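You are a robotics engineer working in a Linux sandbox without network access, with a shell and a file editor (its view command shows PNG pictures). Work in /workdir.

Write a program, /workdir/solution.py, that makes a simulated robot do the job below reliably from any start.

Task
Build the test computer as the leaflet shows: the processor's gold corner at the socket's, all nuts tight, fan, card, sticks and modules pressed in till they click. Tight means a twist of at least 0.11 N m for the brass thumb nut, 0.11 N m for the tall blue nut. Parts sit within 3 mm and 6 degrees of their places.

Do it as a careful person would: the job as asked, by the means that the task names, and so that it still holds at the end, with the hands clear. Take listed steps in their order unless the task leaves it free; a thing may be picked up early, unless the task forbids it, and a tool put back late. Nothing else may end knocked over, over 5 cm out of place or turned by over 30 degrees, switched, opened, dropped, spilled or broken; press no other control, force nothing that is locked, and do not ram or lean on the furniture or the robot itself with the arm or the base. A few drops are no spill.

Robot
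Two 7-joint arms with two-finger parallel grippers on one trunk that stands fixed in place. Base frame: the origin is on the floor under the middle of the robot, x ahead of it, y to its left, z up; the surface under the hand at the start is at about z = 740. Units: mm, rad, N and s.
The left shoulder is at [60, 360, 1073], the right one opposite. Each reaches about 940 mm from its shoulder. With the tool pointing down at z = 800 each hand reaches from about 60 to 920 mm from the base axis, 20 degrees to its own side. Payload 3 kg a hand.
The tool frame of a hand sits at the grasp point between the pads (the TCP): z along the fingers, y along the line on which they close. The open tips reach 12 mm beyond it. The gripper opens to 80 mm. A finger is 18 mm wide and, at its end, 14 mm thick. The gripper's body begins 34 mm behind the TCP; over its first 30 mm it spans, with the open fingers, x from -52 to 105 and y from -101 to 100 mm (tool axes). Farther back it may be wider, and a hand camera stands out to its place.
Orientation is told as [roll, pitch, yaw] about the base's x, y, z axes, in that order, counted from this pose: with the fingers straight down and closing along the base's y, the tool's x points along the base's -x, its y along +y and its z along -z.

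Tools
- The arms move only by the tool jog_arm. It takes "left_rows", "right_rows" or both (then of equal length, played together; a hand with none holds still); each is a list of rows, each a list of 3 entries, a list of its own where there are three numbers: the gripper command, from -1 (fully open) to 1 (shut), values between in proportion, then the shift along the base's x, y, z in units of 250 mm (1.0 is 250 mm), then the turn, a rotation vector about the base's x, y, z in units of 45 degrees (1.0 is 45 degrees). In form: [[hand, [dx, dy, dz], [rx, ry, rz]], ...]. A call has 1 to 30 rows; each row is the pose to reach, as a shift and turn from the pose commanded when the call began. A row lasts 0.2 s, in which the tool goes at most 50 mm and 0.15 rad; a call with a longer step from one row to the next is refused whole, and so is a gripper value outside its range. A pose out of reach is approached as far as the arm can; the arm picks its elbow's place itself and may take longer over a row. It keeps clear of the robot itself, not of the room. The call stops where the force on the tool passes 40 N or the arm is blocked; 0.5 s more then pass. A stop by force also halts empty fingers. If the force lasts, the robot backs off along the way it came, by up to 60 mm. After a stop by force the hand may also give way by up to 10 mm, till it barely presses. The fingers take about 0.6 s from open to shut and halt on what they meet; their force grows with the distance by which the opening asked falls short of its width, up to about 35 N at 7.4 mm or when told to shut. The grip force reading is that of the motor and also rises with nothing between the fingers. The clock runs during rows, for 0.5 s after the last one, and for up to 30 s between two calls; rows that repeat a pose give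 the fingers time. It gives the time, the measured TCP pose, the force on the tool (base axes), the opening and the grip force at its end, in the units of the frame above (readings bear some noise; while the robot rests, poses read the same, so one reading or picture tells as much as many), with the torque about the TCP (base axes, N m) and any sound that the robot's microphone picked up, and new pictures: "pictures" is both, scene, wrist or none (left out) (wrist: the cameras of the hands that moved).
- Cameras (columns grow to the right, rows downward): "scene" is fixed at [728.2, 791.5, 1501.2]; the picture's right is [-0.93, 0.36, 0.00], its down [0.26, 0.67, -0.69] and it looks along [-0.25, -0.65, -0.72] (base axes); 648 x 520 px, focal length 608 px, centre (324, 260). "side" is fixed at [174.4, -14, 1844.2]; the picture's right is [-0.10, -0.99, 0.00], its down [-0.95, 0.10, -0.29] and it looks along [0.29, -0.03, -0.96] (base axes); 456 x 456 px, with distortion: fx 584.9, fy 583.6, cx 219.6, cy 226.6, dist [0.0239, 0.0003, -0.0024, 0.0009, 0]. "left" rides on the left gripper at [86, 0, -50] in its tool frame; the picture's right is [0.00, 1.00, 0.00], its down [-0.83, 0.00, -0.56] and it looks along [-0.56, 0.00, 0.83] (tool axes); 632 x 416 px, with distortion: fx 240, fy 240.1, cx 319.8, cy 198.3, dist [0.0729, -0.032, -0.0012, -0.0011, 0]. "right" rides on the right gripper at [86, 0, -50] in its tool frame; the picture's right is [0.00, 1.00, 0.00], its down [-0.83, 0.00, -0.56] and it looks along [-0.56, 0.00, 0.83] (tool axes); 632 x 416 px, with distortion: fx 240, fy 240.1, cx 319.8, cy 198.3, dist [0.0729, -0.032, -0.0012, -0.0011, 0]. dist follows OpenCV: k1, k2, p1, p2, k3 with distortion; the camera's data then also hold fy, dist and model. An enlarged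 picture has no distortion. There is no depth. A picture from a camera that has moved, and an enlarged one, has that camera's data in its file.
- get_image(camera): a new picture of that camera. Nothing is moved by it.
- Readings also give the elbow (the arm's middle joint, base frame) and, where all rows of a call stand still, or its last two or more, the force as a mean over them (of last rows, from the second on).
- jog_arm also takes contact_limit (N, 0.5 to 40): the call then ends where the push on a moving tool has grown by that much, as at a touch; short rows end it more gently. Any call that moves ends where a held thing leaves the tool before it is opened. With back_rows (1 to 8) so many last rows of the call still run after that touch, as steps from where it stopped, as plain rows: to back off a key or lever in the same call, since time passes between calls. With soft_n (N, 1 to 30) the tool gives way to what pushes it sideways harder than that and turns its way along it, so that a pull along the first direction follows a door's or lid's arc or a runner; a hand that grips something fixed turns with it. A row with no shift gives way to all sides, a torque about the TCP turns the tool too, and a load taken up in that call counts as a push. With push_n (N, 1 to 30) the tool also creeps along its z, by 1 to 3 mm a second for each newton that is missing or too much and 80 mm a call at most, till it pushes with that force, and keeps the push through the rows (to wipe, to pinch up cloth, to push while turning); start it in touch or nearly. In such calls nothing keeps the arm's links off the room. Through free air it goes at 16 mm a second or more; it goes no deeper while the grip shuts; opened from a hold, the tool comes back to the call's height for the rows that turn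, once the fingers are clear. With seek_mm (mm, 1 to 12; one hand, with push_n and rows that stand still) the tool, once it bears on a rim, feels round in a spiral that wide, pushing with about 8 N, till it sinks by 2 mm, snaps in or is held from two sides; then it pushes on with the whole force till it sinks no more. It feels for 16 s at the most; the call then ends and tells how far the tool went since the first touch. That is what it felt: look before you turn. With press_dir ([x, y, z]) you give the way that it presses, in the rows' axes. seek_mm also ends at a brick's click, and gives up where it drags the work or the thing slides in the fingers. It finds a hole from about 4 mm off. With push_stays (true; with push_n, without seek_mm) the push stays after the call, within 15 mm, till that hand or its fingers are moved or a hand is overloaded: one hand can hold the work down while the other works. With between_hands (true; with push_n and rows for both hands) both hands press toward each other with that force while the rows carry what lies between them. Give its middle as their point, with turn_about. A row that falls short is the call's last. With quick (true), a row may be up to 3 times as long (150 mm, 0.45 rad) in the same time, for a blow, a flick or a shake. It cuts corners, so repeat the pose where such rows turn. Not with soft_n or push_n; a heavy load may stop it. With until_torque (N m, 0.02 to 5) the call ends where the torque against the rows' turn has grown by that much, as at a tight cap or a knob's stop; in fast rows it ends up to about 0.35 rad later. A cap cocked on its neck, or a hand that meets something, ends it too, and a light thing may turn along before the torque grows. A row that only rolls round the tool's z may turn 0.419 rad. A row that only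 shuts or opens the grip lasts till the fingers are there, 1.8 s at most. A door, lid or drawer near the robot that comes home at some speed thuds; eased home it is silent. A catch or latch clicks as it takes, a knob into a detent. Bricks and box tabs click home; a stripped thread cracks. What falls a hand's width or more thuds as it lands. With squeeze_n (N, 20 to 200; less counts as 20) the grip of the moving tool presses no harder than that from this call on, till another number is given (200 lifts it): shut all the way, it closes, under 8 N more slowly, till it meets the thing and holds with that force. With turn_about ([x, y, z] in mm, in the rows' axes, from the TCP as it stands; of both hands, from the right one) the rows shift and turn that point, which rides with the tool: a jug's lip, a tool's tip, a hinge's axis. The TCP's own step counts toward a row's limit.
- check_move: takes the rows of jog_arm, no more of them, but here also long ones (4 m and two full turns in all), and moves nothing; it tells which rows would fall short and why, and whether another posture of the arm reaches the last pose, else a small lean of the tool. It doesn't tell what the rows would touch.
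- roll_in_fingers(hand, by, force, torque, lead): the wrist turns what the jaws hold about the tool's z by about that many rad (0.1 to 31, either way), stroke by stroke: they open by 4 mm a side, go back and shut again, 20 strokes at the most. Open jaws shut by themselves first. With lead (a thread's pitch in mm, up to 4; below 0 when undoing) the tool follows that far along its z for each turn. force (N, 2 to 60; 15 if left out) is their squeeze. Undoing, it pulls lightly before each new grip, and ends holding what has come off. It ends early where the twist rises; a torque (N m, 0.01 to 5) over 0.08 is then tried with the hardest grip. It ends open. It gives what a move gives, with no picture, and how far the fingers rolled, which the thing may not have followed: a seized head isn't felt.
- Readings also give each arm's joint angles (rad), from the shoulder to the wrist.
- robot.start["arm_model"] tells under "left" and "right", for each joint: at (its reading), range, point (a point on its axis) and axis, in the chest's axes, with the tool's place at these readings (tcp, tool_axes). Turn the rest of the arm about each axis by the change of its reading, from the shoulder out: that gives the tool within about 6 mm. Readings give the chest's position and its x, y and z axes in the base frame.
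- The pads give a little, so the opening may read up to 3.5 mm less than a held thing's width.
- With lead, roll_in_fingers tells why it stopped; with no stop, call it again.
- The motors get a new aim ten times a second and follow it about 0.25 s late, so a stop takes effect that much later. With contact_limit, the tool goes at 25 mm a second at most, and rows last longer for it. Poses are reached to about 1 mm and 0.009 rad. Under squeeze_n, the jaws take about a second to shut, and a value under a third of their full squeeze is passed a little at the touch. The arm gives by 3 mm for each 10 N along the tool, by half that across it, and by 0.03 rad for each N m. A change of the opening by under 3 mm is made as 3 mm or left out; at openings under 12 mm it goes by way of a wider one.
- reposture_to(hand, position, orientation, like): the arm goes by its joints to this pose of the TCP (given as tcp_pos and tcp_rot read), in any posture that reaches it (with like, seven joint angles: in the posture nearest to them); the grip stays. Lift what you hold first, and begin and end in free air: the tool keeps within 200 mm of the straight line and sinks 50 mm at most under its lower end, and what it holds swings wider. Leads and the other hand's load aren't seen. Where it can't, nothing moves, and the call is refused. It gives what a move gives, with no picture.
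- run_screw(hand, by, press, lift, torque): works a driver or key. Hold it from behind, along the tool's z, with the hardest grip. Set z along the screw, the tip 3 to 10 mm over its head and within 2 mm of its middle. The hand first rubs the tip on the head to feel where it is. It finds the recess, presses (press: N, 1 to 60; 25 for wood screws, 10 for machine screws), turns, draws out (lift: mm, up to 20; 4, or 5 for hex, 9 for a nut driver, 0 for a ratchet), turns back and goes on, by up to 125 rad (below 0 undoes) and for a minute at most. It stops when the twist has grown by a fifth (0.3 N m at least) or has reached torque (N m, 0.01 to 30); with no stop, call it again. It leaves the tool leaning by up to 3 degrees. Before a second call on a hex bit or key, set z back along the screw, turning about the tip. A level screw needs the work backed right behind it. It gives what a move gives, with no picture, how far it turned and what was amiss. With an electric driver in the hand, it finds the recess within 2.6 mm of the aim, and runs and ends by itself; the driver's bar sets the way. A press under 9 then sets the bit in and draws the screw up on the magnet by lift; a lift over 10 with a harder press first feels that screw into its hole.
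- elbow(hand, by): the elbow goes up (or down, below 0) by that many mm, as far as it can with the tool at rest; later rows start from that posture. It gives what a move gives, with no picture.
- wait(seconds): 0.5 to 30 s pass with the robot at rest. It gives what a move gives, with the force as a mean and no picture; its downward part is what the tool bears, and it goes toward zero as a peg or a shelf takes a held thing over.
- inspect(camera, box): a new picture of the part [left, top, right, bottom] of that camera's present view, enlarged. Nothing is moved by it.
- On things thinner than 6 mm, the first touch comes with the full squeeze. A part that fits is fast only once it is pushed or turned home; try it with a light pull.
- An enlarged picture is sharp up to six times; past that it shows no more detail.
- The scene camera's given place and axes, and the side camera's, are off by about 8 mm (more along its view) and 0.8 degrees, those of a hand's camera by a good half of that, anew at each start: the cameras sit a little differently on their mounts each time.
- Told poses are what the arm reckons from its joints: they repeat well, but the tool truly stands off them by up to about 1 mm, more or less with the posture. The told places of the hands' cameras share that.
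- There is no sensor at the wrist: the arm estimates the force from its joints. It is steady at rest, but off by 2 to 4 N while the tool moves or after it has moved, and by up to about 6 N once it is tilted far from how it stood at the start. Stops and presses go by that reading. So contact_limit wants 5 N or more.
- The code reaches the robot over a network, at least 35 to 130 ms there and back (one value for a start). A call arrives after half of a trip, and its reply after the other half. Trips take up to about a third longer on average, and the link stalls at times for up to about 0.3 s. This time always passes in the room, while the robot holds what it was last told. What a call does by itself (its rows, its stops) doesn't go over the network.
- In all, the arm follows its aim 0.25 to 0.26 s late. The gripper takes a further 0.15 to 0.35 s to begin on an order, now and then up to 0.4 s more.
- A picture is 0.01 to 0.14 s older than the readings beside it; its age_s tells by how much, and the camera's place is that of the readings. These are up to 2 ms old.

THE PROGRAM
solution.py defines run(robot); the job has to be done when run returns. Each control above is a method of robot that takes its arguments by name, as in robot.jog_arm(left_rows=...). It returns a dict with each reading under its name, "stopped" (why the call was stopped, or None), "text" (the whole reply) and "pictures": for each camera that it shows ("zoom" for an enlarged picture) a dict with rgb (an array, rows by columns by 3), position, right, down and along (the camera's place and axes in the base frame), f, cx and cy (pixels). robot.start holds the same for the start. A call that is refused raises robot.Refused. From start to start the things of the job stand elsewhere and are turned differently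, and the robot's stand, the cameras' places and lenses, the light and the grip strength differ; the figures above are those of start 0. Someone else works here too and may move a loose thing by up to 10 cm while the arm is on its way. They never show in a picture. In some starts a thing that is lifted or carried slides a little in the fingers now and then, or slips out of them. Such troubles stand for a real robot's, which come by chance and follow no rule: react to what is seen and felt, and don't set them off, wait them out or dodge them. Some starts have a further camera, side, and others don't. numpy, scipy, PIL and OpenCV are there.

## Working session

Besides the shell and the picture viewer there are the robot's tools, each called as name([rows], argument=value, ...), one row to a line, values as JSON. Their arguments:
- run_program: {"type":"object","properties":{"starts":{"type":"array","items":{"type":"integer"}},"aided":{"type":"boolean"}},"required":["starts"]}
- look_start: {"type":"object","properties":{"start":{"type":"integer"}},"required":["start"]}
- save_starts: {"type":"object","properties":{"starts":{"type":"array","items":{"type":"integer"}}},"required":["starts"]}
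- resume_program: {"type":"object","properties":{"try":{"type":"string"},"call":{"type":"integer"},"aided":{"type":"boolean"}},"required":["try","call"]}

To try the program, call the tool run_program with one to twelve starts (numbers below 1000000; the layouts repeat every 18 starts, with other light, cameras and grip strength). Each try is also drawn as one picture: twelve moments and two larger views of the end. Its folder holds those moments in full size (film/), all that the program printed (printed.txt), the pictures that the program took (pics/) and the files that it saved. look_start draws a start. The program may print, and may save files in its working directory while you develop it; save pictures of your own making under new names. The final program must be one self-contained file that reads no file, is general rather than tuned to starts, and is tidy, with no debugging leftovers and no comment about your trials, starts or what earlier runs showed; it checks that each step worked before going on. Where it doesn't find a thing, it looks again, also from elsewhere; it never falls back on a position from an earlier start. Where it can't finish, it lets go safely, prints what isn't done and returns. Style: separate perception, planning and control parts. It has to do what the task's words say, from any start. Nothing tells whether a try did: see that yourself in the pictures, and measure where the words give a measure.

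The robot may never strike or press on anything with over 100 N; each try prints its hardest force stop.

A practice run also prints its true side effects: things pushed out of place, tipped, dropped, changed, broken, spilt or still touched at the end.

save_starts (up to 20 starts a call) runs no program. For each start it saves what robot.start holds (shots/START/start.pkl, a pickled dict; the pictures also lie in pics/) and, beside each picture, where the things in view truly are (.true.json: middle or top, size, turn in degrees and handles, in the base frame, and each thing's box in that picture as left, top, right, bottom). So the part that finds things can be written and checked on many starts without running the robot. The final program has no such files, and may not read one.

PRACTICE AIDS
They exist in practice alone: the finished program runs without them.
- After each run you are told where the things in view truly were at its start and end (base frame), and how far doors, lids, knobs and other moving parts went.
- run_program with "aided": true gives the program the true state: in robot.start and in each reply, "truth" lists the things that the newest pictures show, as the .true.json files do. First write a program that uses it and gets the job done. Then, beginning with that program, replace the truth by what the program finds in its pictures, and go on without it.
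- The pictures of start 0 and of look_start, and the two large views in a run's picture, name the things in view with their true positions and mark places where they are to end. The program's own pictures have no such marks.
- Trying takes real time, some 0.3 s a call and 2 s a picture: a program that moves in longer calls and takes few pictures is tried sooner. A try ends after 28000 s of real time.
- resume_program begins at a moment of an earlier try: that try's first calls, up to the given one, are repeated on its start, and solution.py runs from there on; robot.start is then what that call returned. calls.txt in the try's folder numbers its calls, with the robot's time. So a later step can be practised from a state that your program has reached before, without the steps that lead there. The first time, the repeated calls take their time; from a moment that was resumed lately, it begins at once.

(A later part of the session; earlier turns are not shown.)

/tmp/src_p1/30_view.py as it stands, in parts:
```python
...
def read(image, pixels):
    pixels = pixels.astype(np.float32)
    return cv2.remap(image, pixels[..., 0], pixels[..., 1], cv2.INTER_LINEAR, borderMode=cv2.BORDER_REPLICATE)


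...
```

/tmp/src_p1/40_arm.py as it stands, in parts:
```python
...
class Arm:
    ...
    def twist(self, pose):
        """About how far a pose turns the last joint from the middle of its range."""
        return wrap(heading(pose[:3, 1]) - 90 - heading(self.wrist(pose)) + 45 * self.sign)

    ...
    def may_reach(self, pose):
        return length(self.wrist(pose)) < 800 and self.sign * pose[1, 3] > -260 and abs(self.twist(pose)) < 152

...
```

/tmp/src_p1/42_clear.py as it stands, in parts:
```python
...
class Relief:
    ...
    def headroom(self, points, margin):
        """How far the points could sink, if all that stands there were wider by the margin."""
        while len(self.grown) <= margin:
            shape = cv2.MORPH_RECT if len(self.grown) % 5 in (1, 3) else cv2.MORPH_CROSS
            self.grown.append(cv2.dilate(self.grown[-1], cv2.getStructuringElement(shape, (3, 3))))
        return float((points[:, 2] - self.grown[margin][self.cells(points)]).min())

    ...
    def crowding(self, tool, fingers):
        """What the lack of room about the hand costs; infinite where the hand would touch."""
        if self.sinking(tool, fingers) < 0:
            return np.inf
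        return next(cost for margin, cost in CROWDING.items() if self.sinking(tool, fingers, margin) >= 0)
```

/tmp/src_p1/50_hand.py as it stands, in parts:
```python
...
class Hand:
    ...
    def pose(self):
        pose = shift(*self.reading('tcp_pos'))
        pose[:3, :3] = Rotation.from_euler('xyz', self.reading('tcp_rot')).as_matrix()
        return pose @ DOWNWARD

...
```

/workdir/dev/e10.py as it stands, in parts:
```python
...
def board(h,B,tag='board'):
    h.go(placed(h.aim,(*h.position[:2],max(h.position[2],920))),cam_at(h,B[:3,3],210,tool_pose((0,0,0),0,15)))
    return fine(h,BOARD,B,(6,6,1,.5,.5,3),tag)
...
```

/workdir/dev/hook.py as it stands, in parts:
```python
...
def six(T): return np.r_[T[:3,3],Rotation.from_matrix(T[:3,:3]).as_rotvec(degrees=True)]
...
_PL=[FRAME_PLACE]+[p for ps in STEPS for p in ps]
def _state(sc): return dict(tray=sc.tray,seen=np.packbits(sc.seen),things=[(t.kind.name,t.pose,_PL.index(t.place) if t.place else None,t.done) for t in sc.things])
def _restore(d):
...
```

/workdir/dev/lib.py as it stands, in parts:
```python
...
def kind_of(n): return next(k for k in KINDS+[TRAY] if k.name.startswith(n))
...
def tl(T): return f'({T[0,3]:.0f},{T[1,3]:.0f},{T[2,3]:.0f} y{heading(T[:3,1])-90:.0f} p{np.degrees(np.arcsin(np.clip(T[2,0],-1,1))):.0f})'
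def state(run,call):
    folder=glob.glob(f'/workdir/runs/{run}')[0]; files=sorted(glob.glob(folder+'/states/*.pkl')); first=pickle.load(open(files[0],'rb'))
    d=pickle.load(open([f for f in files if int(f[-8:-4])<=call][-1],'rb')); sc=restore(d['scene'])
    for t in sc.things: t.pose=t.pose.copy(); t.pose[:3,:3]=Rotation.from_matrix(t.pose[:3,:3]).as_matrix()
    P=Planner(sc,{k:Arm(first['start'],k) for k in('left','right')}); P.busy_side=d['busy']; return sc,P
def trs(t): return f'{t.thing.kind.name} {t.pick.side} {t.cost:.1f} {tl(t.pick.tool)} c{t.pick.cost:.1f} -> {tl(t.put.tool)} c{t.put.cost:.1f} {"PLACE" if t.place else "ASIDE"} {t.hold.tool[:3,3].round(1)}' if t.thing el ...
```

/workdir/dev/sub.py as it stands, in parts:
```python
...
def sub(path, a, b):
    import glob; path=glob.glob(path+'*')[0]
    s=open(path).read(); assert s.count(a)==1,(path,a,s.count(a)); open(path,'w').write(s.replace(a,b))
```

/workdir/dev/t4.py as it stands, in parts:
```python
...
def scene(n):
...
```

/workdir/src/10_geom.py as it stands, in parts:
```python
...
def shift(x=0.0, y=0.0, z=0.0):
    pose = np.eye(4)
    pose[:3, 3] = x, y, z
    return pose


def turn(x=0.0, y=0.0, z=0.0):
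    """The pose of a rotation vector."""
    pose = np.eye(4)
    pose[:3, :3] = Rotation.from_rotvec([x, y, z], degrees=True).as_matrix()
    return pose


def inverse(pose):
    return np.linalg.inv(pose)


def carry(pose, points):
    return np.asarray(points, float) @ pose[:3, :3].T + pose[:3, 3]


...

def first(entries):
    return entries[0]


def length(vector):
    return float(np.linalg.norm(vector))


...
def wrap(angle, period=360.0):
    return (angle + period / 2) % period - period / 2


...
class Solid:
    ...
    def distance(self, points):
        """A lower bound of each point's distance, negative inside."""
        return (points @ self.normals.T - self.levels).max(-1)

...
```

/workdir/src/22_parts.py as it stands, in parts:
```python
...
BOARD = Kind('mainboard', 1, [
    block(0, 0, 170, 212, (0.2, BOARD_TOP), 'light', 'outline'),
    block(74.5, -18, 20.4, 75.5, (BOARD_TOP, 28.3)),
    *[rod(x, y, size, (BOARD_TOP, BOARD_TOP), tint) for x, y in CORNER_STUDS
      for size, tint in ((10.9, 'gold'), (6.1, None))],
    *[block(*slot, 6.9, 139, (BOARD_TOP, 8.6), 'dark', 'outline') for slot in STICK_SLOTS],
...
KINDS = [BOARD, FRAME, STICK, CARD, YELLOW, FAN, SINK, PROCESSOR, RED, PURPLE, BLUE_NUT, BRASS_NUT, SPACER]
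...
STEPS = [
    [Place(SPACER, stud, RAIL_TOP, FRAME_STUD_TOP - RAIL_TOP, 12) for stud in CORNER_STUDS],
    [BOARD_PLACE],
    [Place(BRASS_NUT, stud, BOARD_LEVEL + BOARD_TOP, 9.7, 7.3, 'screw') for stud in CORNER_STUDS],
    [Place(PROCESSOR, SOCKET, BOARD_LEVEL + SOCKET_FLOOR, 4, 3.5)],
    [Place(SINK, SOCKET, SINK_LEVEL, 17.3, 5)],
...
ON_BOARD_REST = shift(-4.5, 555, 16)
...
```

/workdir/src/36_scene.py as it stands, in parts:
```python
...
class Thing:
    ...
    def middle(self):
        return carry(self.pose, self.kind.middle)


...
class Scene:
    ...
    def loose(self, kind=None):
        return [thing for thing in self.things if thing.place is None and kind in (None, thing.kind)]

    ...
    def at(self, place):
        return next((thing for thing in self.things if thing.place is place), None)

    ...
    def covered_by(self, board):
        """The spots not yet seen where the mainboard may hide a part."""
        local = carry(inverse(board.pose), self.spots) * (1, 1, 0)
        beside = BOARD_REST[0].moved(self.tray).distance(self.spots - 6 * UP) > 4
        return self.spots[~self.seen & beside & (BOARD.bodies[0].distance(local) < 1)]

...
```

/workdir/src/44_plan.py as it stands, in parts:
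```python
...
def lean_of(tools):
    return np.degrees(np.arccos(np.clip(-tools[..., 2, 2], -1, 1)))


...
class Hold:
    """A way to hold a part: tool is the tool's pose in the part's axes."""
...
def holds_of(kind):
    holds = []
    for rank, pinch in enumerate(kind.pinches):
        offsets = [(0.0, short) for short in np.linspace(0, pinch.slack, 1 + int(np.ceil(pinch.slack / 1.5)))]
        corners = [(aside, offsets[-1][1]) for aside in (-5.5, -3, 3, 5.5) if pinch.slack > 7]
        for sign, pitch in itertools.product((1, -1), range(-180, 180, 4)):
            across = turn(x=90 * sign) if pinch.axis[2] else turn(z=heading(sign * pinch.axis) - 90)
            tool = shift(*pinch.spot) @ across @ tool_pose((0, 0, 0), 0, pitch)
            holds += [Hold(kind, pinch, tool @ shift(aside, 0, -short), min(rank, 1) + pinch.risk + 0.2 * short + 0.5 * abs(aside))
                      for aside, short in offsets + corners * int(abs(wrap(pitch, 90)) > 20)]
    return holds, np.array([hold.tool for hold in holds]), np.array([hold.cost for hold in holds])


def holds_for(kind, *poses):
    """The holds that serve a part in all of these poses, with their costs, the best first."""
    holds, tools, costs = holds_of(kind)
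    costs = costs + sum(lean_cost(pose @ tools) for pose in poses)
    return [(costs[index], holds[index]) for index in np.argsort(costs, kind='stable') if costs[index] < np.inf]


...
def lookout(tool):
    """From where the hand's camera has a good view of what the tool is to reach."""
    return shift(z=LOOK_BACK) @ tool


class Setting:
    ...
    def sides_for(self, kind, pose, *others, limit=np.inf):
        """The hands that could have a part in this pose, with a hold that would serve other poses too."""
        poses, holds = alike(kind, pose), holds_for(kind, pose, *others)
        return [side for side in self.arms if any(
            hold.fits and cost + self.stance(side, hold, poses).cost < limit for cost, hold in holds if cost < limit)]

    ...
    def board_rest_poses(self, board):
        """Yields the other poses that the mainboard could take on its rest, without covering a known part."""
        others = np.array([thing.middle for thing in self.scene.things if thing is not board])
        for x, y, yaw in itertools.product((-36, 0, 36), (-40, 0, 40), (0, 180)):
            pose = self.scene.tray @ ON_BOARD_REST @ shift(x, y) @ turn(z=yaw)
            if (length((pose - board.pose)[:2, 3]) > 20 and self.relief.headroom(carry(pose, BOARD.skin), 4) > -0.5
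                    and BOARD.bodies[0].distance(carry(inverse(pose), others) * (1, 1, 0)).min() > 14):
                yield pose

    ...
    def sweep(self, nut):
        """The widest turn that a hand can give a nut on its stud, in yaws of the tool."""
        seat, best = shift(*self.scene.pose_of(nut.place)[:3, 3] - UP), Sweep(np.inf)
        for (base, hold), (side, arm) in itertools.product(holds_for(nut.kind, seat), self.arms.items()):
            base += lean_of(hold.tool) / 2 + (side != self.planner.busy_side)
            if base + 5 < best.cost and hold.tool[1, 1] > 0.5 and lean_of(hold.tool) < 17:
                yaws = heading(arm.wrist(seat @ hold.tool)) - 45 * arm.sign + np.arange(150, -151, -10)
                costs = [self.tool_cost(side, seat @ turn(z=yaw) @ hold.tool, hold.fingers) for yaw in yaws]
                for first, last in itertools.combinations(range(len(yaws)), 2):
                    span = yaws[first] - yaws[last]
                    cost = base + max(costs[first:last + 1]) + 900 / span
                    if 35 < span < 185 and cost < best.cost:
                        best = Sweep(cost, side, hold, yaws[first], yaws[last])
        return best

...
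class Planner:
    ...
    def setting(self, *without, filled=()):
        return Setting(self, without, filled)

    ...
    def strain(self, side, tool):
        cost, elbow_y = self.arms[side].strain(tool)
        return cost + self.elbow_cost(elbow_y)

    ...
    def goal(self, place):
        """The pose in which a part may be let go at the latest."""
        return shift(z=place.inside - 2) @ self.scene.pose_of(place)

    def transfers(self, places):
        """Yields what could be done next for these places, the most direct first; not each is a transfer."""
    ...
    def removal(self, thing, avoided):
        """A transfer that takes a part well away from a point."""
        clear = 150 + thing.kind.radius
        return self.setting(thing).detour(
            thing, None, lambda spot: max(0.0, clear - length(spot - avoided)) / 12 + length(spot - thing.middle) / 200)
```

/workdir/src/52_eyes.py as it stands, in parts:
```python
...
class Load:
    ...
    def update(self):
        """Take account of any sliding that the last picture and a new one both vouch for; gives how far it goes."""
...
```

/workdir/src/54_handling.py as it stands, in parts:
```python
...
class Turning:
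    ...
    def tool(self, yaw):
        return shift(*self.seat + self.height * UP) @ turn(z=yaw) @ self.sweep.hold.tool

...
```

```bash
cd /workdir; grep -n "key=first" src/*.py | wc -l; sed -i 's/key=first\b/key=leading/g; s/^def first(entries)/def leading(entries)/' src/*.py; grep -n "leading" src/*.py | cut -c1-150; grep -n "load.update(" src/*.py; cat dev/lib.py; cat dev/t7.py; cat dev/t4.py; cat dev/sub.py; cat dev/watch.sh dev/lg.sh; python3 -m pyflakes --version 2>&1 | head -1
```

```text
7
src/10_geom.py:46:def leading(entries):
src/34_find.py:196:            fit = max([fit] + [trial(turn(*random.normal(0, spread, 3)) @ fit[1]) for _ in range(14)], key=leading)
src/34_find.py:200:    return max(map(refined, sorted(trials, key=leading)[-10:]), key=leading)
src/44_plan.py:112:    cost, pose = min(options, key=leading)
src/44_plan.py:208:        for _, pose in sorted(options, key=leading):
src/44_plan.py:232:        for (cost, hold), side in itertools.product(sorted(options, key=leading), self.arms):
src/52_eyes.py:24:    free = max(identify_askew(views, kind, thing.middle, usable), judge(views, kind, thing.pose, (3,) * 6), key=leading)
src/52_eyes.py:26:                for pose in (scene.settled(kind, thing.pose), scene.settled(kind, free[1]))), key=leading)
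src/54_handling.py:142:        if load.update() > 8:
src/54_handling.py:198:            load.update()
src/54_handling.py:253:                if load.update(attempt > 0) < 3:
import glob,pickle,sys,time
for _f in sorted(glob.glob('/workdir/src/*.py')): exec(compile(open(_f).read(),_f,'exec'))
np.set_printoptions(precision=2,suppress=True,linewidth=200)
def load(run): return pickle.load(open(glob.glob(f'/workdir/runs/{run}')[0]+'/log.pkl','rb'))
def told(p):
    M=np.array([p['right'],p['down'],p['along']]).T; u,s,v=np.linalg.svd(M); T=np.eye(4); T[:3,:3]=u@v; T[:3,3]=p['position']; return T
def tcp(p):
    T=np.eye(4); T[:3,:3]=p['R']; T[:3,3]=p['tcp']; return T
NOM=np.eye(4); NOM[:3,:3]=np.array([[0,1,0],[-np.cos(np.radians(34)),0,-np.sin(np.radians(34))],[-np.sin(np.radians(34)),0,np.cos(np.radians(34))]]).T; NOM[:3,3]=86,0,-50
def six(T): return np.r_[T[:3,3],Rotation.from_matrix(T[:3,:3]).as_rotvec(degrees=True)]
def overlay(view,items,scale=1,gamma=0.7,crop=None):
    im=(255*(np.clip(view.rgb,0,255)/255)**gamma).astype(np.uint8)[...,::-1].copy()
    im=cv2.resize(im,None,fx=scale,fy=scale,interpolation=cv2.INTER_CUBIC)
    for solids,pose in items:
        P,N,t,o=edge_points(solids,pose,view,900)
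        for q,k in zip(view.project(carry(pose,P)),t):
            q=(q+0.5)*scale-0.5
            im[int(round(q[1])),int(round(q[0]))]=(0,0,255) if k else (255,0,255)
            if scale>1.4: cv2.circle(im,(int(q[0]*16),int(q[1]*16)),10,(0,0,255) if k else (255,0,255),-1,cv2.LINE_AA,4)
    if crop: im=im[int(crop[1]*scale):int(crop[3]*scale),int(crop[0]*scale):int(crop[2]*scale)]
    return im
def sheet(ims,cols,name='/workdir/v/a.png',labels=None):
    h=max(i.shape[0] for i in ims); w=max(i.shape[1] for i in ims); rows=(len(ims)+cols-1)//cols
    o=np.zeros((rows*h,cols*w,3),np.uint8)
    for k,i in enumerate(ims):
        i=i.copy()
        if labels: cv2.putText(i,str(labels[k]),(3,14),0,0.5,(0,255,255),1)
        o[(k//cols)*h:(k//cols)*h+i.shape[0],(k%cols)*w:(k%cols)*w+i.shape[1]]=i
    cv2.imwrite(name,o)
def ray(view,uv):
    f=(np.array(uv,float)-view.centre)/view.focal
    return view.camera[:3,:3]@np.r_[f,1]
def onplane(view,uv,axis,val,pose=np.eye(4)):
    B=inverse(pose); e=carry(B,view.eye); r=B[:3,:3]@ray(view,uv)
    return e+r*(val-e[axis])/r[axis]
def measure(make,par,sets,free,its=5,reach=(1.5,1.0,0.7,0.5,0.5,0.5,0.5,0.5),prior=1.0,verbose=True):
    """make(par,extra)->solids; sets: list of dict(views=[(view,extra)],pose,doubt). Joint fit of dimensions and poses."""
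    par=dict(par); p0=dict(par); nf=len(free)
    for it in range(its):
        H=np.eye(nf)*prior; b=np.array([p0[k]-par[k] for k in free],float)*prior; keep=[]; errs=[]; cache={}
        for S in sets:
            basis=np.diag(np.array(S['doubt'],float))[np.array(S['doubt'])>0]
            Js,Ks,es,ws=[],[],[],[]
            for v,x in S['views']:
                if x not in cache: cache[x]=(make(par,x),[make({**par,k:par[k]+0.01},x) for k in free])
                sol,alts=cache[x]
                ev=Evidence(sol,S['pose'],v,reach[it]*3,700)
                if len(ev.points)<5: continue
                e,s=ev.nearest(S['pose'],max(reach[it]*ev.scale*0.6,0.8))
                K=np.zeros((len(e),nf))
                for o in set(ev.owner):
                    m=ev.owner==o; P=ev.points[m]; a=sol[o].starts; d=sol[o].ends-a
                    t=np.clip(np.einsum('pek,ek->pe',P[:,None]-a,d)/np.maximum((d*d).sum(1),1e-9),0,1)
                    i=np.linalg.norm(a+t[...,None]*d-P[:,None],axis=2).argmin(1); t=t[np.arange(len(P)),i]
                    for k,alt in enumerate(alts):
                        Q=alt[o].starts[i]+(alt[o].ends-alt[o].starts)[i]*t[:,None]
                        K[m,k]=np.sum((v.project(carry(S['pose'],Q))-ev.pixels[m])*ev.normals[m],1)/0.01
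                Js.append(ev.rates(S['pose'],basis) if len(basis) else np.zeros((len(e),0))); Ks.append(K); es.append(e)
                ws.append(s/(1+(e/max(reach[it]*ev.scale*0.5,0.8))**2)**2)
                errs.append(e[s>0.4])
            J,K,e,w=np.vstack(Js),np.vstack(Ks),np.concatenate(es),np.concatenate(ws)
            A=np.linalg.inv(J.T@(J*w[:,None])+np.eye(len(basis))*1.0); B=J.T@(K*w[:,None]); c=J.T@(w*e)
            H+=K.T@(K*w[:,None])-B.T@A@B; b+=K.T@(w*e)-B.T@A@c; keep.append((S,basis,A,B,c))
        d=np.linalg.solve(H,b) if nf else np.zeros(0)
        for k,x in zip(free,d): par[k]+=x
        for S,basis,A,B,c in keep:
            if len(basis): S['pose']=nudged(S['pose'],(A@(c-B@d))@basis)
    sd=np.sqrt(np.diag(np.linalg.inv(H))) if nf else []
    if verbose: print('rms',round(1.48*np.median(abs(np.concatenate(errs))),2),' '.join(f'{k}={par[k]:.2f}'+('?' if s>0.3 else '') for k,s in zip(free,sd)))
    return par
def ba_mount(t,r):
    T=NOM@turn(*r); T[:3,3]+=t; return T
BA={4:((4.68,4.73,-4.21),(0.44,-0.68,0.06)),22:((-8.24,-1.07,1.8),(0.24,-0.48,0.27)),9:((-1.23,4.23,0.98),(-0.58,-0.48,0.42))}
def getview(run,n):
    d=pickle.load(open(glob.glob(f'/workdir/runs/{run}')[0]+f'/views/{n:03d}.pkl','rb')); d['rgb']=cv2.imdecode(d['png'],1)
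    v=View(d,d['pose']@d['mount'],d['balance'],[(finger_solids(d['w'])+HAND_BODY[:1],d['pose'])]); v.d=d; return v
def allviews(run,tag=None):
    n=len(glob.glob(glob.glob(f'/workdir/runs/{run}')[0]+'/views/*.pkl')); V=[getview(run,i+1) for i in range(n)]
    return [v for v in V if tag is None or v.d['tag']==tag]
def show(v,scale=1,gamma=0.7): return overlay(v,[],scale,gamma)
def tri(pairs):
    A=np.zeros((3,3));b=np.zeros(3)
    for v,uv in pairs:
        r=unit(ray(v,uv)); M=np.eye(3)-np.outer(r,r); A+=M; b+=M@v.eye
    return np.linalg.solve(A,b)
def ortho(v,pose,xs,ys,z,S,gamma=0.6,grid=10):
    X,Y=np.meshgrid(np.arange(xs[1],xs[0],-1/S),np.arange(ys[1],ys[0],-1/S),indexing='ij')
    im=read(v.rgb,v.project(carry(pose,np.stack([X,Y,np.full_like(X,z)],-1))))
    im=(255*(np.clip(im,0,255)/255)**gamma).astype('u1')[...,::-1].copy()
    if grid:
        for x in range(int(np.ceil(xs[0]/grid))*grid,int(xs[1])+1,grid):
            r=int(round((xs[1]-x)*S)); cv2.line(im,(0,r),(8,r),(0,0,255)); cv2.putText(im,str(x),(9,r+4),0,0.35,(0,0,255))
            for y in range(int(np.ceil(ys[0]/grid))*grid,int(ys[1])+1,grid): cv2.circle(im,(int(round((ys[1]-y)*S)),r),1,(0,0,255),-1)
        for y in range(int(np.ceil(ys[0]/grid))*grid,int(ys[1])+1,grid):
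            c=int(round((ys[1]-y)*S)); cv2.putText(im,str(y),(c-10,12),0,0.35,(0,0,255))
    return im
def old005(i):
    p=load('005_start0')[i]; m=MOUNT0[p['cam']]; v=View(p,tcp(p)@m,(.98,.98,1.045),[(finger_solids(80)+HAND_BODY[:1],tcp(p))]); return v
MOUNT0={'left':getview('010*',7).d['mount'],'right':getview('010*',24).d['mount']}
import re
def kind_of(n): return next(k for k in KINDS+[TRAY] if k.name.startswith(n))
_PL=[FRAME_PLACE]+[p for ps in STEPS for p in ps]
def restore(d):
    sc=Scene(d['tray']); sc.seen=np.unpackbits(d['seen'])[:len(sc.seen)]>0
    for n,pose,pl,done in d['things']:
        t=Thing(kind_of(n),pose); t.place=None if pl is None else _PL[pl]; t.done=done; sc.things.append(t)
    return sc
def ids(run):
    out=[]
    for l in open(glob.glob(f'/workdir/runs/{run}')[0]+'/log.txt'):
        m=re.match(r'\[\d+\] id v(\d+) (.*?) ([\d.-]+) \[(.*)\] yaw (\S+) tilt (\d+)',l)
        if m: out.append((int(m[1]),kind_of(m[2]),float(m[3]),np.array(m[4].split(),float)))
    return out
def reid(run,n):
    _,kind,m0,pos=next(e for e in ids(run) if e[0]==n); v=getview(run,n)
    if not v.d['state']: return v,kind,*identify(v,kind,v.project(pos),unblocked(v),lambda *a:TABLE)
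    sc=restore(v.d['state']); vb=v.behind(sc.blockers())
    px=(np.array(v.rgb.shape[1::-1])-1)/2 if kind.radius<100 and v.inside(v.project(pos),60) and length(v.project(pos)-[316,208])<90 else v.project(pos+(0,0,8))
    m,pose=identify(vb,kind,px,sc.unexplained(vb,kind)&unblocked(v),sc.support); return vb,kind,m,pose
def idsheet(items,cols=3,scale=0.66):
    ims=[];lab=[]
    for run,n in items:
        v,k,m,pose=reid(run,n); ims.append(cv2.resize(overlay(v,[(k.solids,pose)]),None,fx=scale,fy=scale,interpolation=cv2.INTER_AREA) if scale<1 else overlay(v,[(k.solids,pose)],scale)); lab.append(f'{run[-2:]} v{n} {k.name[:6]} {m:.2f} c{colour_score(v,k,pose):.2f}')
    sheet(ims,cols,labels=lab)
def wire(v,items,scale=1,col=(0,0,255)):
    im=show(v,scale)
    for solids,pose in items:
        eye=carry(inverse(pose),v.eye)
        for s in solids:
            if s.show=='none': continue
            a,b,_=s.edges_from(eye)
            for p,q in zip(a,b):
                P=carry(pose,np.linspace(p,q,20)); P=P[(P-v.eye)@v.camera[:3,2]>5]
                if len(P)>1: cv2.polylines(im,[np.clip(((v.project(P)+.5)*scale-.5)*16,-1e6,1e6).astype(np.int32)],False,col,1,cv2.LINE_AA,4)
    return im
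def tl(T): return f'({T[0,3]:.0f},{T[1,3]:.0f},{T[2,3]:.0f} y{heading(T[:3,1])-90:.0f} p{np.degrees(np.arcsin(np.clip(T[2,0],-1,1))):.0f})'
def state(run,call):
    folder=glob.glob(f'/workdir/runs/{run}')[0]; files=sorted(glob.glob(folder+'/states/*.pkl')); first=pickle.load(open(files[0],'rb'))
    d=pickle.load(open([f for f in files if int(f[-8:-4])<=call][-1],'rb')); sc=restore(d['scene'])
    for t in sc.things: t.pose=t.pose.copy(); t.pose[:3,:3]=Rotation.from_matrix(t.pose[:3,:3]).as_matrix()
    P=Planner(sc,{k:Arm(first['start'],k) for k in('left','right')}); P.busy_side=d['busy']; return sc,P
def trs(t): return f'{t.thing.kind.name} {t.pick.side} {t.cost:.1f} {tl(t.pick.tool)} c{t.pick.cost:.1f} -> {tl(t.put.tool)} c{t.put.cost:.1f} {"PLACE" if t.place else "ASIDE"} {t.hold.tool[:3,3].round(1)}' if t.thing else 'none'
exec(open('/workdir/dev/lib.py').read())
run,call,k=sys.argv[1],int(sys.argv[2]),kind_of(sys.argv[3])
sc,P=state(run,call); places=[p for ps in STEPS for p in ps if p.kind is k and not sc.at(p)]; t0=time.time()
th=sc.loose(k)[0]; print(run,six(th.pose),'tray',sc.tray[:2,3]); S=P.setting(th); goal=P.goal(places[0])
print('takers',S.sides_for(k,th.pose),S.sides_for(k,th.pose,goal),'givers',S.sides_for(k,goal,th.pose),S.sides_for(k,goal))
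print('delivery',trs(P.delivery(places)),round(time.time()-t0))
for b in sc.loose(BOARD): print('board',six(b.pose),P.setting(b).sides_for(BOARD,b.pose),len(list(P.setting(b).free_poses(b,lambda s:0))),trs(P.removal(b,th.middle)))
# dry run of the planner on saved scenes
exec(open('/workdir/dev/lib.py').read())
def tl(T): return f'({T[0,3]:.0f},{T[1,3]:.0f} y{heading(T[:3,1])-90:.0f} p{np.degrees(np.arcsin(np.clip(T[2,0],-1,1))):.0f})'
def scene(n):
    d,truth=pickle.load(open(f'/workdir/dev/scene{n}.pkl','rb')); sc=restore(d); sc.seen[:]=True
    for t in sc.things:
        if t.kind in KEYED and np.trace(t.pose[:3,:3])<-0.9 and t.pose[2,2]>.9: t.pose=t.pose@turn(z=180)
        if t.kind is YELLOW and t.pose[2,0]>.9: t.pose=t.pose@turn(z=180)
    for t in sc.things:
        if t.kind in(SPACER,BRASS_NUT): t.pose=shift(*t.middle[:2],740)
    if not sc.of(PROCESSOR): sc.things.append(Thing(PROCESSOR,sc.tray@shift(-61.7,84.5,14)))
    for t in sc.of(FRAME): t.pose=shift(*sc.tray[:3,3])@shift(-10,275.5,0)
    return sc
class Sim:
    def __init__(s,P): s.P=P; s.T=dict(REST_POSES); s.j={k:a.posture(s.T[k]) for k,a in P.arms.items()}; s.log=[]; s.n=0
    def go(s,side,*stops):
        a=s.P.arms[side]
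        for T in stops:
            for p in a.way(s.T[side],T,20,5):
                s.j[side]=j=a.reach(s.j[side],p,2); F,pts,_=a.forward(j)
                s.log.append(((pts[3,1]-s.P.scene.tray[1,3]+300) if side=='right' else 999,np.minimum(j-a.limits[:,0],a.limits[:,1]-j)[:3].min(),length(F[:3,3]-p[:3,3])))
            s.T[side]=T
    def route(s,side,T,th=None):
        p=s.P.setting(th).passage(side,s.j[side],s.T[side],T,body_skin()[::5],bool(th)); s.go(side,*p.stops)
        if p.onward: s.j[side]=p.posture; s.T[side]=p.onward[0]; s.go(side,*p.onward); s.n+=1; s.h+='H' if th else 'h'
    def rest(s,side): s.route(side,REST_POSES[side])
    def transfer(s,tr):
        side=tr.pick.side; o='left' if side=='right' else 'right'; s.log=[]; s.h=''
        if s.T[o] is not REST_POSES[o]: s.rest(o); s.T[o]=REST_POSES[o]
        s.route(side,lookout(tr.pick.tool)); s.go(side,tr.pick.tool); s.route(side,lookout(tr.put.tool),tr.thing); s.go(side,tr.put.tool,lookout(tr.put.tool))
        L=np.array(s.log); return s.h+(f'!E{L[:,0].min():.0f}' if L[:,0].min()<150 else '')+(f'!J{L[:,1].min():.1f}' if L[:,1].min()<.5 else '')+(f'!M{L[:,2].max():.0f}' if L[:,2].max()>3 else '')
for n in map(int,sys.argv[1:]):
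    s=pickle.load(open(f'/workdir/shots/{n}/start.pkl','rb')); arms={k:Arm(s,k) for k in('left','right')}
    sc=scene(n); P=Planner(sc,arms); t0=time.time(); out=[]; sim=Sim(P)
    for places in STEPS:
        places=list(places); k=places[0].kind; tries=0; out.append('| '+k.name[:3])
        while places and tries<12:
            tries+=1
            if not sc.loose(k):
                th=Thing(k,sc.pose_of(places[0])); th.place=places.pop(0); th.done=True; sc.things.append(th); out.append('miss'); continue
            tr=P.forestalling() if k is BOARD else NO_TRANSFER
            tr=tr if tr.thing else P.delivery(places)
            for th in sc.loose(k): tr=tr if tr.thing else P.clearing(th)
            if not tr.thing:
                out.append('FAIL'); pickle.dump(dict(tray=sc.tray,seen=np.packbits(sc.seen),things=[(t.kind.name,t.pose,_PL.index(t.place) if t.place else None,t.done) for t in sc.things],places=[_PL.index(p) for p in places]),open(f'/tmp/fail_{n}_{k.name[:3]}.pkl','wb')); th=sc.loose(k)[0]; th.pose=sc.pose_of(places[0]); th.place=places.pop(0); continue
            P.busy_side=tr.pick.side; th=tr.thing
            txt=f'{tr.pick.side[0]}{tr.cost:.0f}'+(f'p{lean_of(tr.pick.tool):.0f}/{lean_of(tr.put.tool):.0f}' if max(lean_of(tr.pick.tool),lean_of(tr.put.tool))>13 else '')
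            txt+=sim.transfer(tr)
            if tr.place:
                th.place=tr.place; th.pose=shift(z=2-tr.place.inside)@tr.put.part; places.remove(tr.place)
                if tr.place.fixing=='screw': sw=P.setting(th).sweep(th); txt+=f'~{sw.side[0]}{sw.first-sw.last:.0f}{"p%d"%lean_of(sw.hold.tool) if lean_of(sw.hold.tool)>1 else ""}' if sw.cost<np.inf else '~FAIL'
                if tr.place.fixing=='press': txt+=f'^{P.setting(th).crowning(th).cost:.0f}'+('o' if length(tr.hold.pinch.spot[:2])>5 else '')
            else: th.pose=tr.put.part; txt=f'[{th.kind.name[:3]} {txt}]'
            out.append(txt)
    print(n,*out,f'{time.time()-t0:.0f}s rep{sim.n}',flush=True)
import os; os.chdir('/workdir/src')
def sub(path, a, b):
    import glob; path=glob.glob(path+'*')[0]
    s=open(path).read(); assert s.count(a)==1,(path,a,s.count(a)); open(path,'w').write(s.replace(a,b))
#!/bin/bash
# watch.sh RUN : condensed logs
for d in /workdir/runs/$1*; do echo "#### $(basename $d)"; grep -E "TROUBLE|END|REFUSED|ASIDE" $d/log.txt | grep -v "can be brought" | cut -c1-110; done
#!/bin/bash
# lg.sh RUN_start from to [width]
awk -F'[][]' -v a=$2 -v b=$3 '$2>=a && $2<=b' /workdir/runs/$1/log.txt | sed -e 's/ T [-0-9. ]* w / w /' | grep -v '] ==' | sed -e 's/ E [-0-9]* [0-9]* / /' -e 's/stops so far[^|]*//' | cut -c1-${4:-150}
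python3.13: No module named pyflakes
```

```bash
cd /workdir; cat > /tmp/p.py <<'EOF'
exec(open('/workdir/dev/sub.py').read())
sub('54','load.update(attempt > 0)','load.update()')
import os; os.chdir('/workdir/dev')
sub('hook.py',"things=[(t.kind.name,t.pose,_PL.index(t.place) if t.place else None,t.done) for t in sc.things])","flags=[(t.doubtful,t.askew) for t in sc.things],upset=[k.name for k in sc.upset],things=[(t.kind.name,t.pose,_PL.index(t.place) if t.place else None,t.done) for t in sc.things])")
sub('hook.py',"t.done=done; sc.things.append(t)\n    return sc","t.done=done; sc.things.append(t)\n    for t,f in zip(sc.things,d.get('flags',[])): t.doubtful,t.askew=f\n    sc.upset={k for k in KINDS if k.name in d.get('upset',[])}\n    return sc")
sub('lib.py',"t.done=done; sc.things.append(t)\n    return sc","t.done=done; sc.things.append(t)\n    for t,f in zip(sc.things,d.get('flags',[])): t.doubtful,t.askew=f\n    sc.upset={k for k in KINDS if k.name in d.get('upset',[])}\n    return sc")
sub('lib.py','''{"PLACE" if t.place else "ASIDE"} {t.hold''','''{"PLACE" if t.place else "ASIDE"}{" ROUGH"*t.hold.pinch.rough}{" HANDOVER"*bool(t.handover)} {t.hold''')
EOF
python3 /tmp/p.py
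cat > dev/t7.py <<'EOF'
exec(open('/workdir/dev/lib.py').read())
run,call,k=sys.argv[1],int(sys.argv[2]),kind_of(sys.argv[3])
sc,P=state(run,call); places=[p for ps in STEPS for p in ps if p.kind is k and not sc.at(p)]; t0=time.time()
for th in sc.loose(k):
    print(run,six(th.pose),'tray',sc.tray[:2,3],th.doubtful,th.askew); S=P.setting(th); goal=P.goal(places[0])
    print('takers',S.sides_for(k,th.pose),S.sides_for(k,th.pose,goal),'givers',S.sides_for(k,goal,th.pose),S.sides_for(k,goal))
for t in P.transfers(places):
    print('  ',trs(t),round(time.time()-t0),flush=True)
    if t.thing and len(sys.argv)<5: break
for b in sc.loose(BOARD):
    c=sc.covered_by(b); print('board',six(b.pose),len(c),trs(P.removal(b,c.mean(0) if len(c) else b.middle)),round(time.time()-t0))
EOF
(timeout 500 python3 dev/t7.py 025_start98 124 spacer all > /tmp/a.txt 2>&1 &) ; timeout 500 python3 dev/t7.py 025_start100 135 spacer all; sleep 5; cat /tmp/a.txt
```

```text
025_start100 [626.55 263.97 740.     0.     0.     0.  ] tray [ 734.96 -395.66] False False
takers ['left'] ['left'] givers ['left', 'right'] ['left', 'right']
   none 1
   spacer left 33.0 (625,264,760 y0 p24) c14.3 -> (651,-216,798 y-180 p24) c9.3 PLACE [-1.8  0.  19.5] 13
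   none 13
   none 14
   spacer left 6.1 (622,264,758 y0 p0) c2.6 -> (554,9,758 y-75 p0) c0.1 ASIDE ROUGH [-5.   0.  17.5] 15
board [740.1  209.98 757.27   0.01  -0.07  87.67] 90 none 15
025_start98 [590.42 284.82 747.02 115.68 -21.68 115.68] tray [ 734.98 -295.46] False False
takers ['left'] [] givers ['left', 'right'] ['left', 'right']
   none 0
```

```bash
cd /workdir; sleep 20; cat /tmp/a.txt; grep -n -E "TROUBLE|TRANSFER|==" runs/025_start100/log.txt | cut -c1-140 | head -40; ls runs/025_start100/states
```

```text
025_start98 [590.42 284.82 747.02 115.68 -21.68 115.68] tray [ 734.98 -295.46] False False
takers ['left'] [] givers ['left', 'right'] ['left', 'right']
   none 0
   spacer left 48.9 (594,283,754 y-21 p-2) c1.6 -> (586,152,754 y-120 p-2) c0.7 ASIDE [ 6.7  0.  10.2] 25
   spacer left 31.5 (600,281,756 y-190 p-15) c3.6 -> (567,9,757 y-120 p44) c1.7 ASIDE ROUGH [ 9.3 -0.3 10.1] 28
   mainboard left 0.6 (740,266,773 y3 p0) c0.3 -> (730,228,772 y0 p0) c0.3 ASIDE [ 0.  32.  15.5] 29
   none 29
board [ 737.65  298.17  757.26   -0.04   -0.01 -176.67] 70 mainboard left 0.6 (740,266,773 y3 p0) c0.3 -> (730,188,772 y0 p0) c0.3 ASIDE [ 0.  32.  15.5] 30
49:[67] == spacer 4 sim 54 real 94 cpu 12
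50:[67] TRANSFER spacer right 7.0 (610,70,753 y75 p-8) -> (800,-25,791 y-0 p-8) PLACE [-0.4 0. 13. ]
68:[88] == spacer 3 sim 91 real 149 cpu 19
69:[88] TRANSFER spacer right 2.9 (596,26,753 y75 p0) -> (800,-216,791 y-0 p0) PLACE [ 0. 0. 13.]
86:[108] == spacer 2 sim 120 real 194 cpu 22
87:[108] TRANSFER spacer right 2.9 (552,-62,753 y60 p4) -> (649,-24,791 y-270 p4) PLACE [ 0.2 0. 13. ]
104:[128] == spacer 1 sim 150 real 235 cpu 28
105:[128] TRANSFER spacer left 35.1 (622,265,757 y0 p-28) -> (649,-213,795 y-90 p-28) PLACE [-3.5 0. 16.6]
111:[134] TROUBLE the fingers met something at the spacer
113:[135] == spacer 1 sim 173 real 258 cpu 37
114:[135] TROUBLE no spacer can be brought to its place
116:[136] == spacer 1 sim 182 real 277 cpu 44
117:[136] TROUBLE no spacer can be brought to its place
119:[137] == spacer 1 sim 192 real 290 cpu 51
120:[137] TROUBLE no spacer can be brought to its place
121:[137] == spacer 1 sim 192 real 305 cpu 58
122:[137] TROUBLE no spacer can be brought to its place
123:[137] == spacer 1 sim 192 real 325 cpu 66
124:[137] TROUBLE no spacer can be brought to its place
125:[137] == spacer 1 sim 192 real 342 cpu 73
126:[137] TROUBLE no spacer can be brought to its place
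127:[137] == spacer 1 sim 192 real 358 cpu 80
128:[137] TROUBLE no spacer can be brought to its place
129:[137] == spacer 1 sim 192 real 383 cpu 88
130:[137] TROUBLE no spacer can be brought to its place
131:[137] == spacer 1 sim 192 real 395 cpu 96
132:[137] TROUBLE no spacer can be brought to its place
133:[137] == spacer 1 sim 192 real 406 cpu 104
134:[137] TROUBLE no spacer can be brought to its place
135:[137] == spacer 1 sim 192 real 416 cpu 111
0067.pkl
0088.pkl
0108.pkl
0128.pkl
0135.pkl
0136.pkl
0137.pkl
```

```bash
cd /workdir; cat > /tmp/q.py <<'EOF'
exec(open('/workdir/dev/lib.py').read())
sc,P=state('025_start100',135); b=sc.loose(BOARD)[0]; S=P.setting(b)
print([six(p).round() for p in S.board_rest_poses(b)])
print(S.sides_for(BOARD,b.pose))
for c,h in holds_for(BOARD,b.pose)[:400:10]:
    T=b.pose@h.tool; a=P.arms['left']
    print(round(c,1),tl(T),h.fits,a.may_reach(T),round(a.twist(T)),S.relief.crowding(T,h.fingers),P.strain('left',T),P.strain('left',lookout(T)))
EOF
python3 /tmp/q.py
```

```text
[]
['left']
0.0 (708,211,773 y88 p-0) True True 146 0.0 1.5576384520336162 1.5573860240573956
0.6 (708,211,773 y88 p12) True True 142 0.0 0.380734945742412 0.30683526821802226
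1.1 (708,211,773 y88 p16) True True 141 0.0 0.5288363747397902 0.4229582229111141
1.3 (753,284,784 y-2 p4) True True 49 0.0 0.004030249688534306 0.0030373953818279547
1.6 (753,284,785 y-2 p4) True True 49 0.0 0.004030249688534306 0.0030373953818279547
1.8 (708,211,773 y88 p-20) True True 151 0.0 inf 4.250669374003772
1.9 (753,284,786 y-2 p-4) True True 49 0.0 0.010090432278268701 0.008065022110360063
2.1 (753,284,782 y-2 p16) True True 49 0.0 0.0635574535563737 0.008387060940712343
2.4 (753,284,784 y-2 p-16) True True 49 0.0 0.9348395802791751 0.5487125918021447
2.7 (754,284,785 y-2 p16) True True 49 0.0 0.0635574535563737 0.008387060940712343
2.9 (752,284,786 y-2 p-16) True True 49 0.0 0.9348395802791751 0.5487125918021447
3.5 (708,211,773 y88 p28) False True 137 0.0 0.9151506086010431 0.7392909154529317
3.6 (752,284,786 y-2 p-20) True True 49 0.0 1.3956827451094944 1.0122493080073325
4.4 (755,284,786 y-2 p24) True True 49 0.0 2.6685593842430193 2.371940654598084
4.6 (708,211,773 y88 p-32) False False 155 inf inf inf
5.3 (755,284,786 y-2 p28) True False 48 0.0 inf inf
5.8 (708,211,773 y88 p-36) False False 155 inf inf inf
6.3 (755,284,786 y-2 p32) True False 48 0.0 inf inf
7.0 (752,284,783 y-2 p-36) False True 50 0.0 2.730955291285304 2.0313039272299047
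7.5 (755,284,786 y-2 p36) True False 48 0.0 inf inf
8.4 (752,284,783 y-2 p-40) False True 50 6.0 3.5785818086869794 2.914941871847215
8.9 (756,284,785 y-2 p40) True False 48 0.0 inf inf
9.9 (752,284,783 y-2 p-44) False True 50 14.0 inf 3.7699097721118466
10.4 (756,284,785 y-2 p44) True False 48 0.0 inf inf
11.5 (752,284,783 y-2 p-48) False True 50 inf inf inf
12.1 (750,284,785 y-2 p-48) False True 50 inf inf inf
```

```bash
cd /workdir; cat > /tmp/q.py <<'EOF'
exec(open('/workdir/dev/lib.py').read())
sc,P=state('025_start100',135); b=sc.loose(BOARD)[0]; S=P.setting(b)
others=[t for t in sc.things if t is not b]; O=np.array([t.middle for t in others])
print([(t.kind.name,t.middle.round()) for t in others if length(t.middle-b.middle)<250])
for x, y, yaw in itertools.product((-36, 0, 36), (-40, 0, 40), (0,)):
    pose = sc.tray @ ON_BOARD_REST @ shift(x, y) @ turn(z=yaw)
    print(x,y,S.relief.headroom(carry(pose, BOARD.skin), 4), BOARD.bodies[0].distance(carry(inverse(pose), O) * (1, 1, 0)).min())
EOF
python3 /tmp/q.py; ls runs/025_start100/film | head -3
```

```text
[('brass nut', array([683.,  43., 747.])), ('spacer', array([801., -24., 775.])), ('spacer', array([627., 264., 747.]))]
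-36 -40 0.20000000000004547 0.2
-36 0 0.20000000000004547 0.2
-36 40 0.20000000000004547 0.2
0 -40 0.20000000000004547 0.2
0 0 0.20000000000004547 10.222824859040998
0 40 0.20000000000004547 19.799804516992253
36 -40 -7.4873779296874545 0.2
36 0 -7.4713867187499545 10.222824859040998
36 40 -7.3799560546874545 50.222824859041
00_0s.png
01_11s.png
02_28s.png
```

```bash
cd /workdir; cat > /tmp/p.py <<'EOF'
exec(open('/workdir/dev/sub.py').read())
sub('44',"""        for x, y, yaw in itertools.product((-36, 0, 36), (-40, 0, 40), (0, 180)):
            pose = self.scene.tray @ ON_BOARD_REST @ shift(x, y) @ turn(z=yaw)
            if (length((pose - board.pose)[:2, 3]) > 20 and self.relief.headroom(carry(pose, BOARD.skin), 4) > -0.5
""","""        for x, y, yaw in itertools.product((-36, -18, 0, 18, 36), (-40, 0, 40), range(0, 360, 90)):
            pose = self.scene.tray @ ON_BOARD_REST @ shift(x, y) @ turn(z=yaw)
            differs = length((pose - board.pose)[:2, 3]) > 20 or abs(pose[:3, 0] @ board.pose[:3, 0]) < 0.8
            if (differs and self.relief.headroom(carry(pose, BOARD.skin), 4) > -0.5
""")
sub('44',"""        corners = [(aside, offsets[-1][1]) for aside in (-5.5, -3, 3, 5.5) if pinch.slack > 7]
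""","""        offsets += [(aside, pinch.slack) for aside in (-5.5, -3, 3, 5.5) if pinch.slack > 7]
""")
sub('44',"""            holds += [Hold(kind, pinch, tool @ shift(aside, 0, -short), min(rank, 1) + pinch.risk + 0.2 * short + 0.5 * abs(aside))
                      for aside, short in offsets + corners * int(abs(wrap(pitch, 90)) > 20)]""",
"""            holds += [Hold(kind, pinch, tool @ shift(aside, 0, -short),
                           min(rank, 1) + pinch.risk + 0.2 * short + 0.7 * abs(aside)) for aside, short in offsets]""")
sub('44',"""            if base + 5 < best.cost and hold.tool[1, 1] > 0.5 and lean_of(hold.tool) < 17:""",
"""            centred = abs(carry(inverse(hold.tool), hold.pinch.spot)[0]) < 1
            if base + 5 < best.cost and centred and hold.tool[1, 1] > 0.5 and lean_of(hold.tool) < 17:""")
EOF
python3 /tmp/p.py
(timeout 500 python3 dev/t7.py 025_start105 778 yellow all > /tmp/a.txt 2>&1 &) ; timeout 500 python3 dev/t7.py 025_start100 135 spacer all; sleep 25; cat /tmp/a.txt
```

```text
025_start100 [626.55 263.97 740.     0.     0.     0.  ] tray [ 734.96 -395.66] False False
takers ['left'] ['left'] givers ['left', 'right'] ['left', 'right']
   none 1
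   spacer left 20.6 (620,264,757 y0 p-12) c4.1 -> (649,-209,795 y-90 p-12) c9.9 PLACE [-7.   0.  16.7] 13
   none 13
   mainboard left 0.2 (708,211,773 y-92 p0) c0.1 -> (663,159,772 y-90 p0) c0.1 ASIDE [ 0.  32.  15.5] 14
   spacer left 6.1 (622,264,758 y0 p0) c2.6 -> (554,9,758 y-75 p0) c0.1 ASIDE ROUGH [-5.   0.  17.5] 15
board [740.1  209.98 757.27   0.01  -0.07  87.67] 90 mainboard left 0.2 (708,211,773 y-92 p0) c0.1 -> (663,159,772 y-90 p0) c0.1 ASIDE [ 0.  32.  15.5] 15
025_start105 [ 657.97 -445.69  746.5   -28.67   86.65   28.67] tray [ 685.38 -294.73] False False
takers ['right'] [] givers ['left', 'right'] ['left', 'right']
   none 2
```

```bash
cd /workdir; sleep 60; cat /tmp/a.txt; grep -n -E "yellow" runs/025_start105/log.txt | cut -c1-140 | head; grep -i -E "yellow" runs/025_start105/*.txt | grep -v log.txt | head -3 | cut -c1-300
```

```text
025_start105 [ 657.97 -445.69  746.5   -28.67   86.65   28.67] tray [ 685.38 -294.73] False False
takers ['right'] [] givers ['left', 'right'] ['left', 'right']
   none 2
   yellow module right 57.7 (676,-433,758 y37 p-2) c6.1 -> (518,-223,758 y-210 p-2) c1.6 ASIDE [-11.8   0.   22.1] 61
   yellow module right 6.6 (673,-435,758 y-230 p-0) c0.7 -> (521,120,758 y90 p0) c0.8 ASIDE ROUGH [-11.1  -0.   18.7] 63
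   none 63
   none 63
17:[28] id v13 yellow module 0.69 [ 658. -445.7 746.5] yaw 37 tilt 90
719:[778] == yellow module 1 sim 1440 real 2540 cpu 96
720:[778] TROUBLE no yellow module can be brought to its place
721:[778] == yellow module 1 sim 1440 real 2541 cpu 97
722:[778] TROUBLE no yellow module can be brought to its place
723:[778] == yellow module 1 sim 1440 real 2541 cpu 97
724:[778] TROUBLE no yellow module can be brought to its place
725:[778] == yellow module 1 sim 1440 real 2541 cpu 97
726:[778] TROUBLE no yellow module can be brought to its place
727:[778] == yellow module 1 sim 1440 real 2542 cpu 98
runs/025_start105/printed.txt:Trouble: no yellow module can be brought to its place.
runs/025_start105/printed.txt:Trouble: no yellow module can be brought to its place.
runs/025_start105/printed.txt:Trouble: no yellow module can be brought to its place.
```

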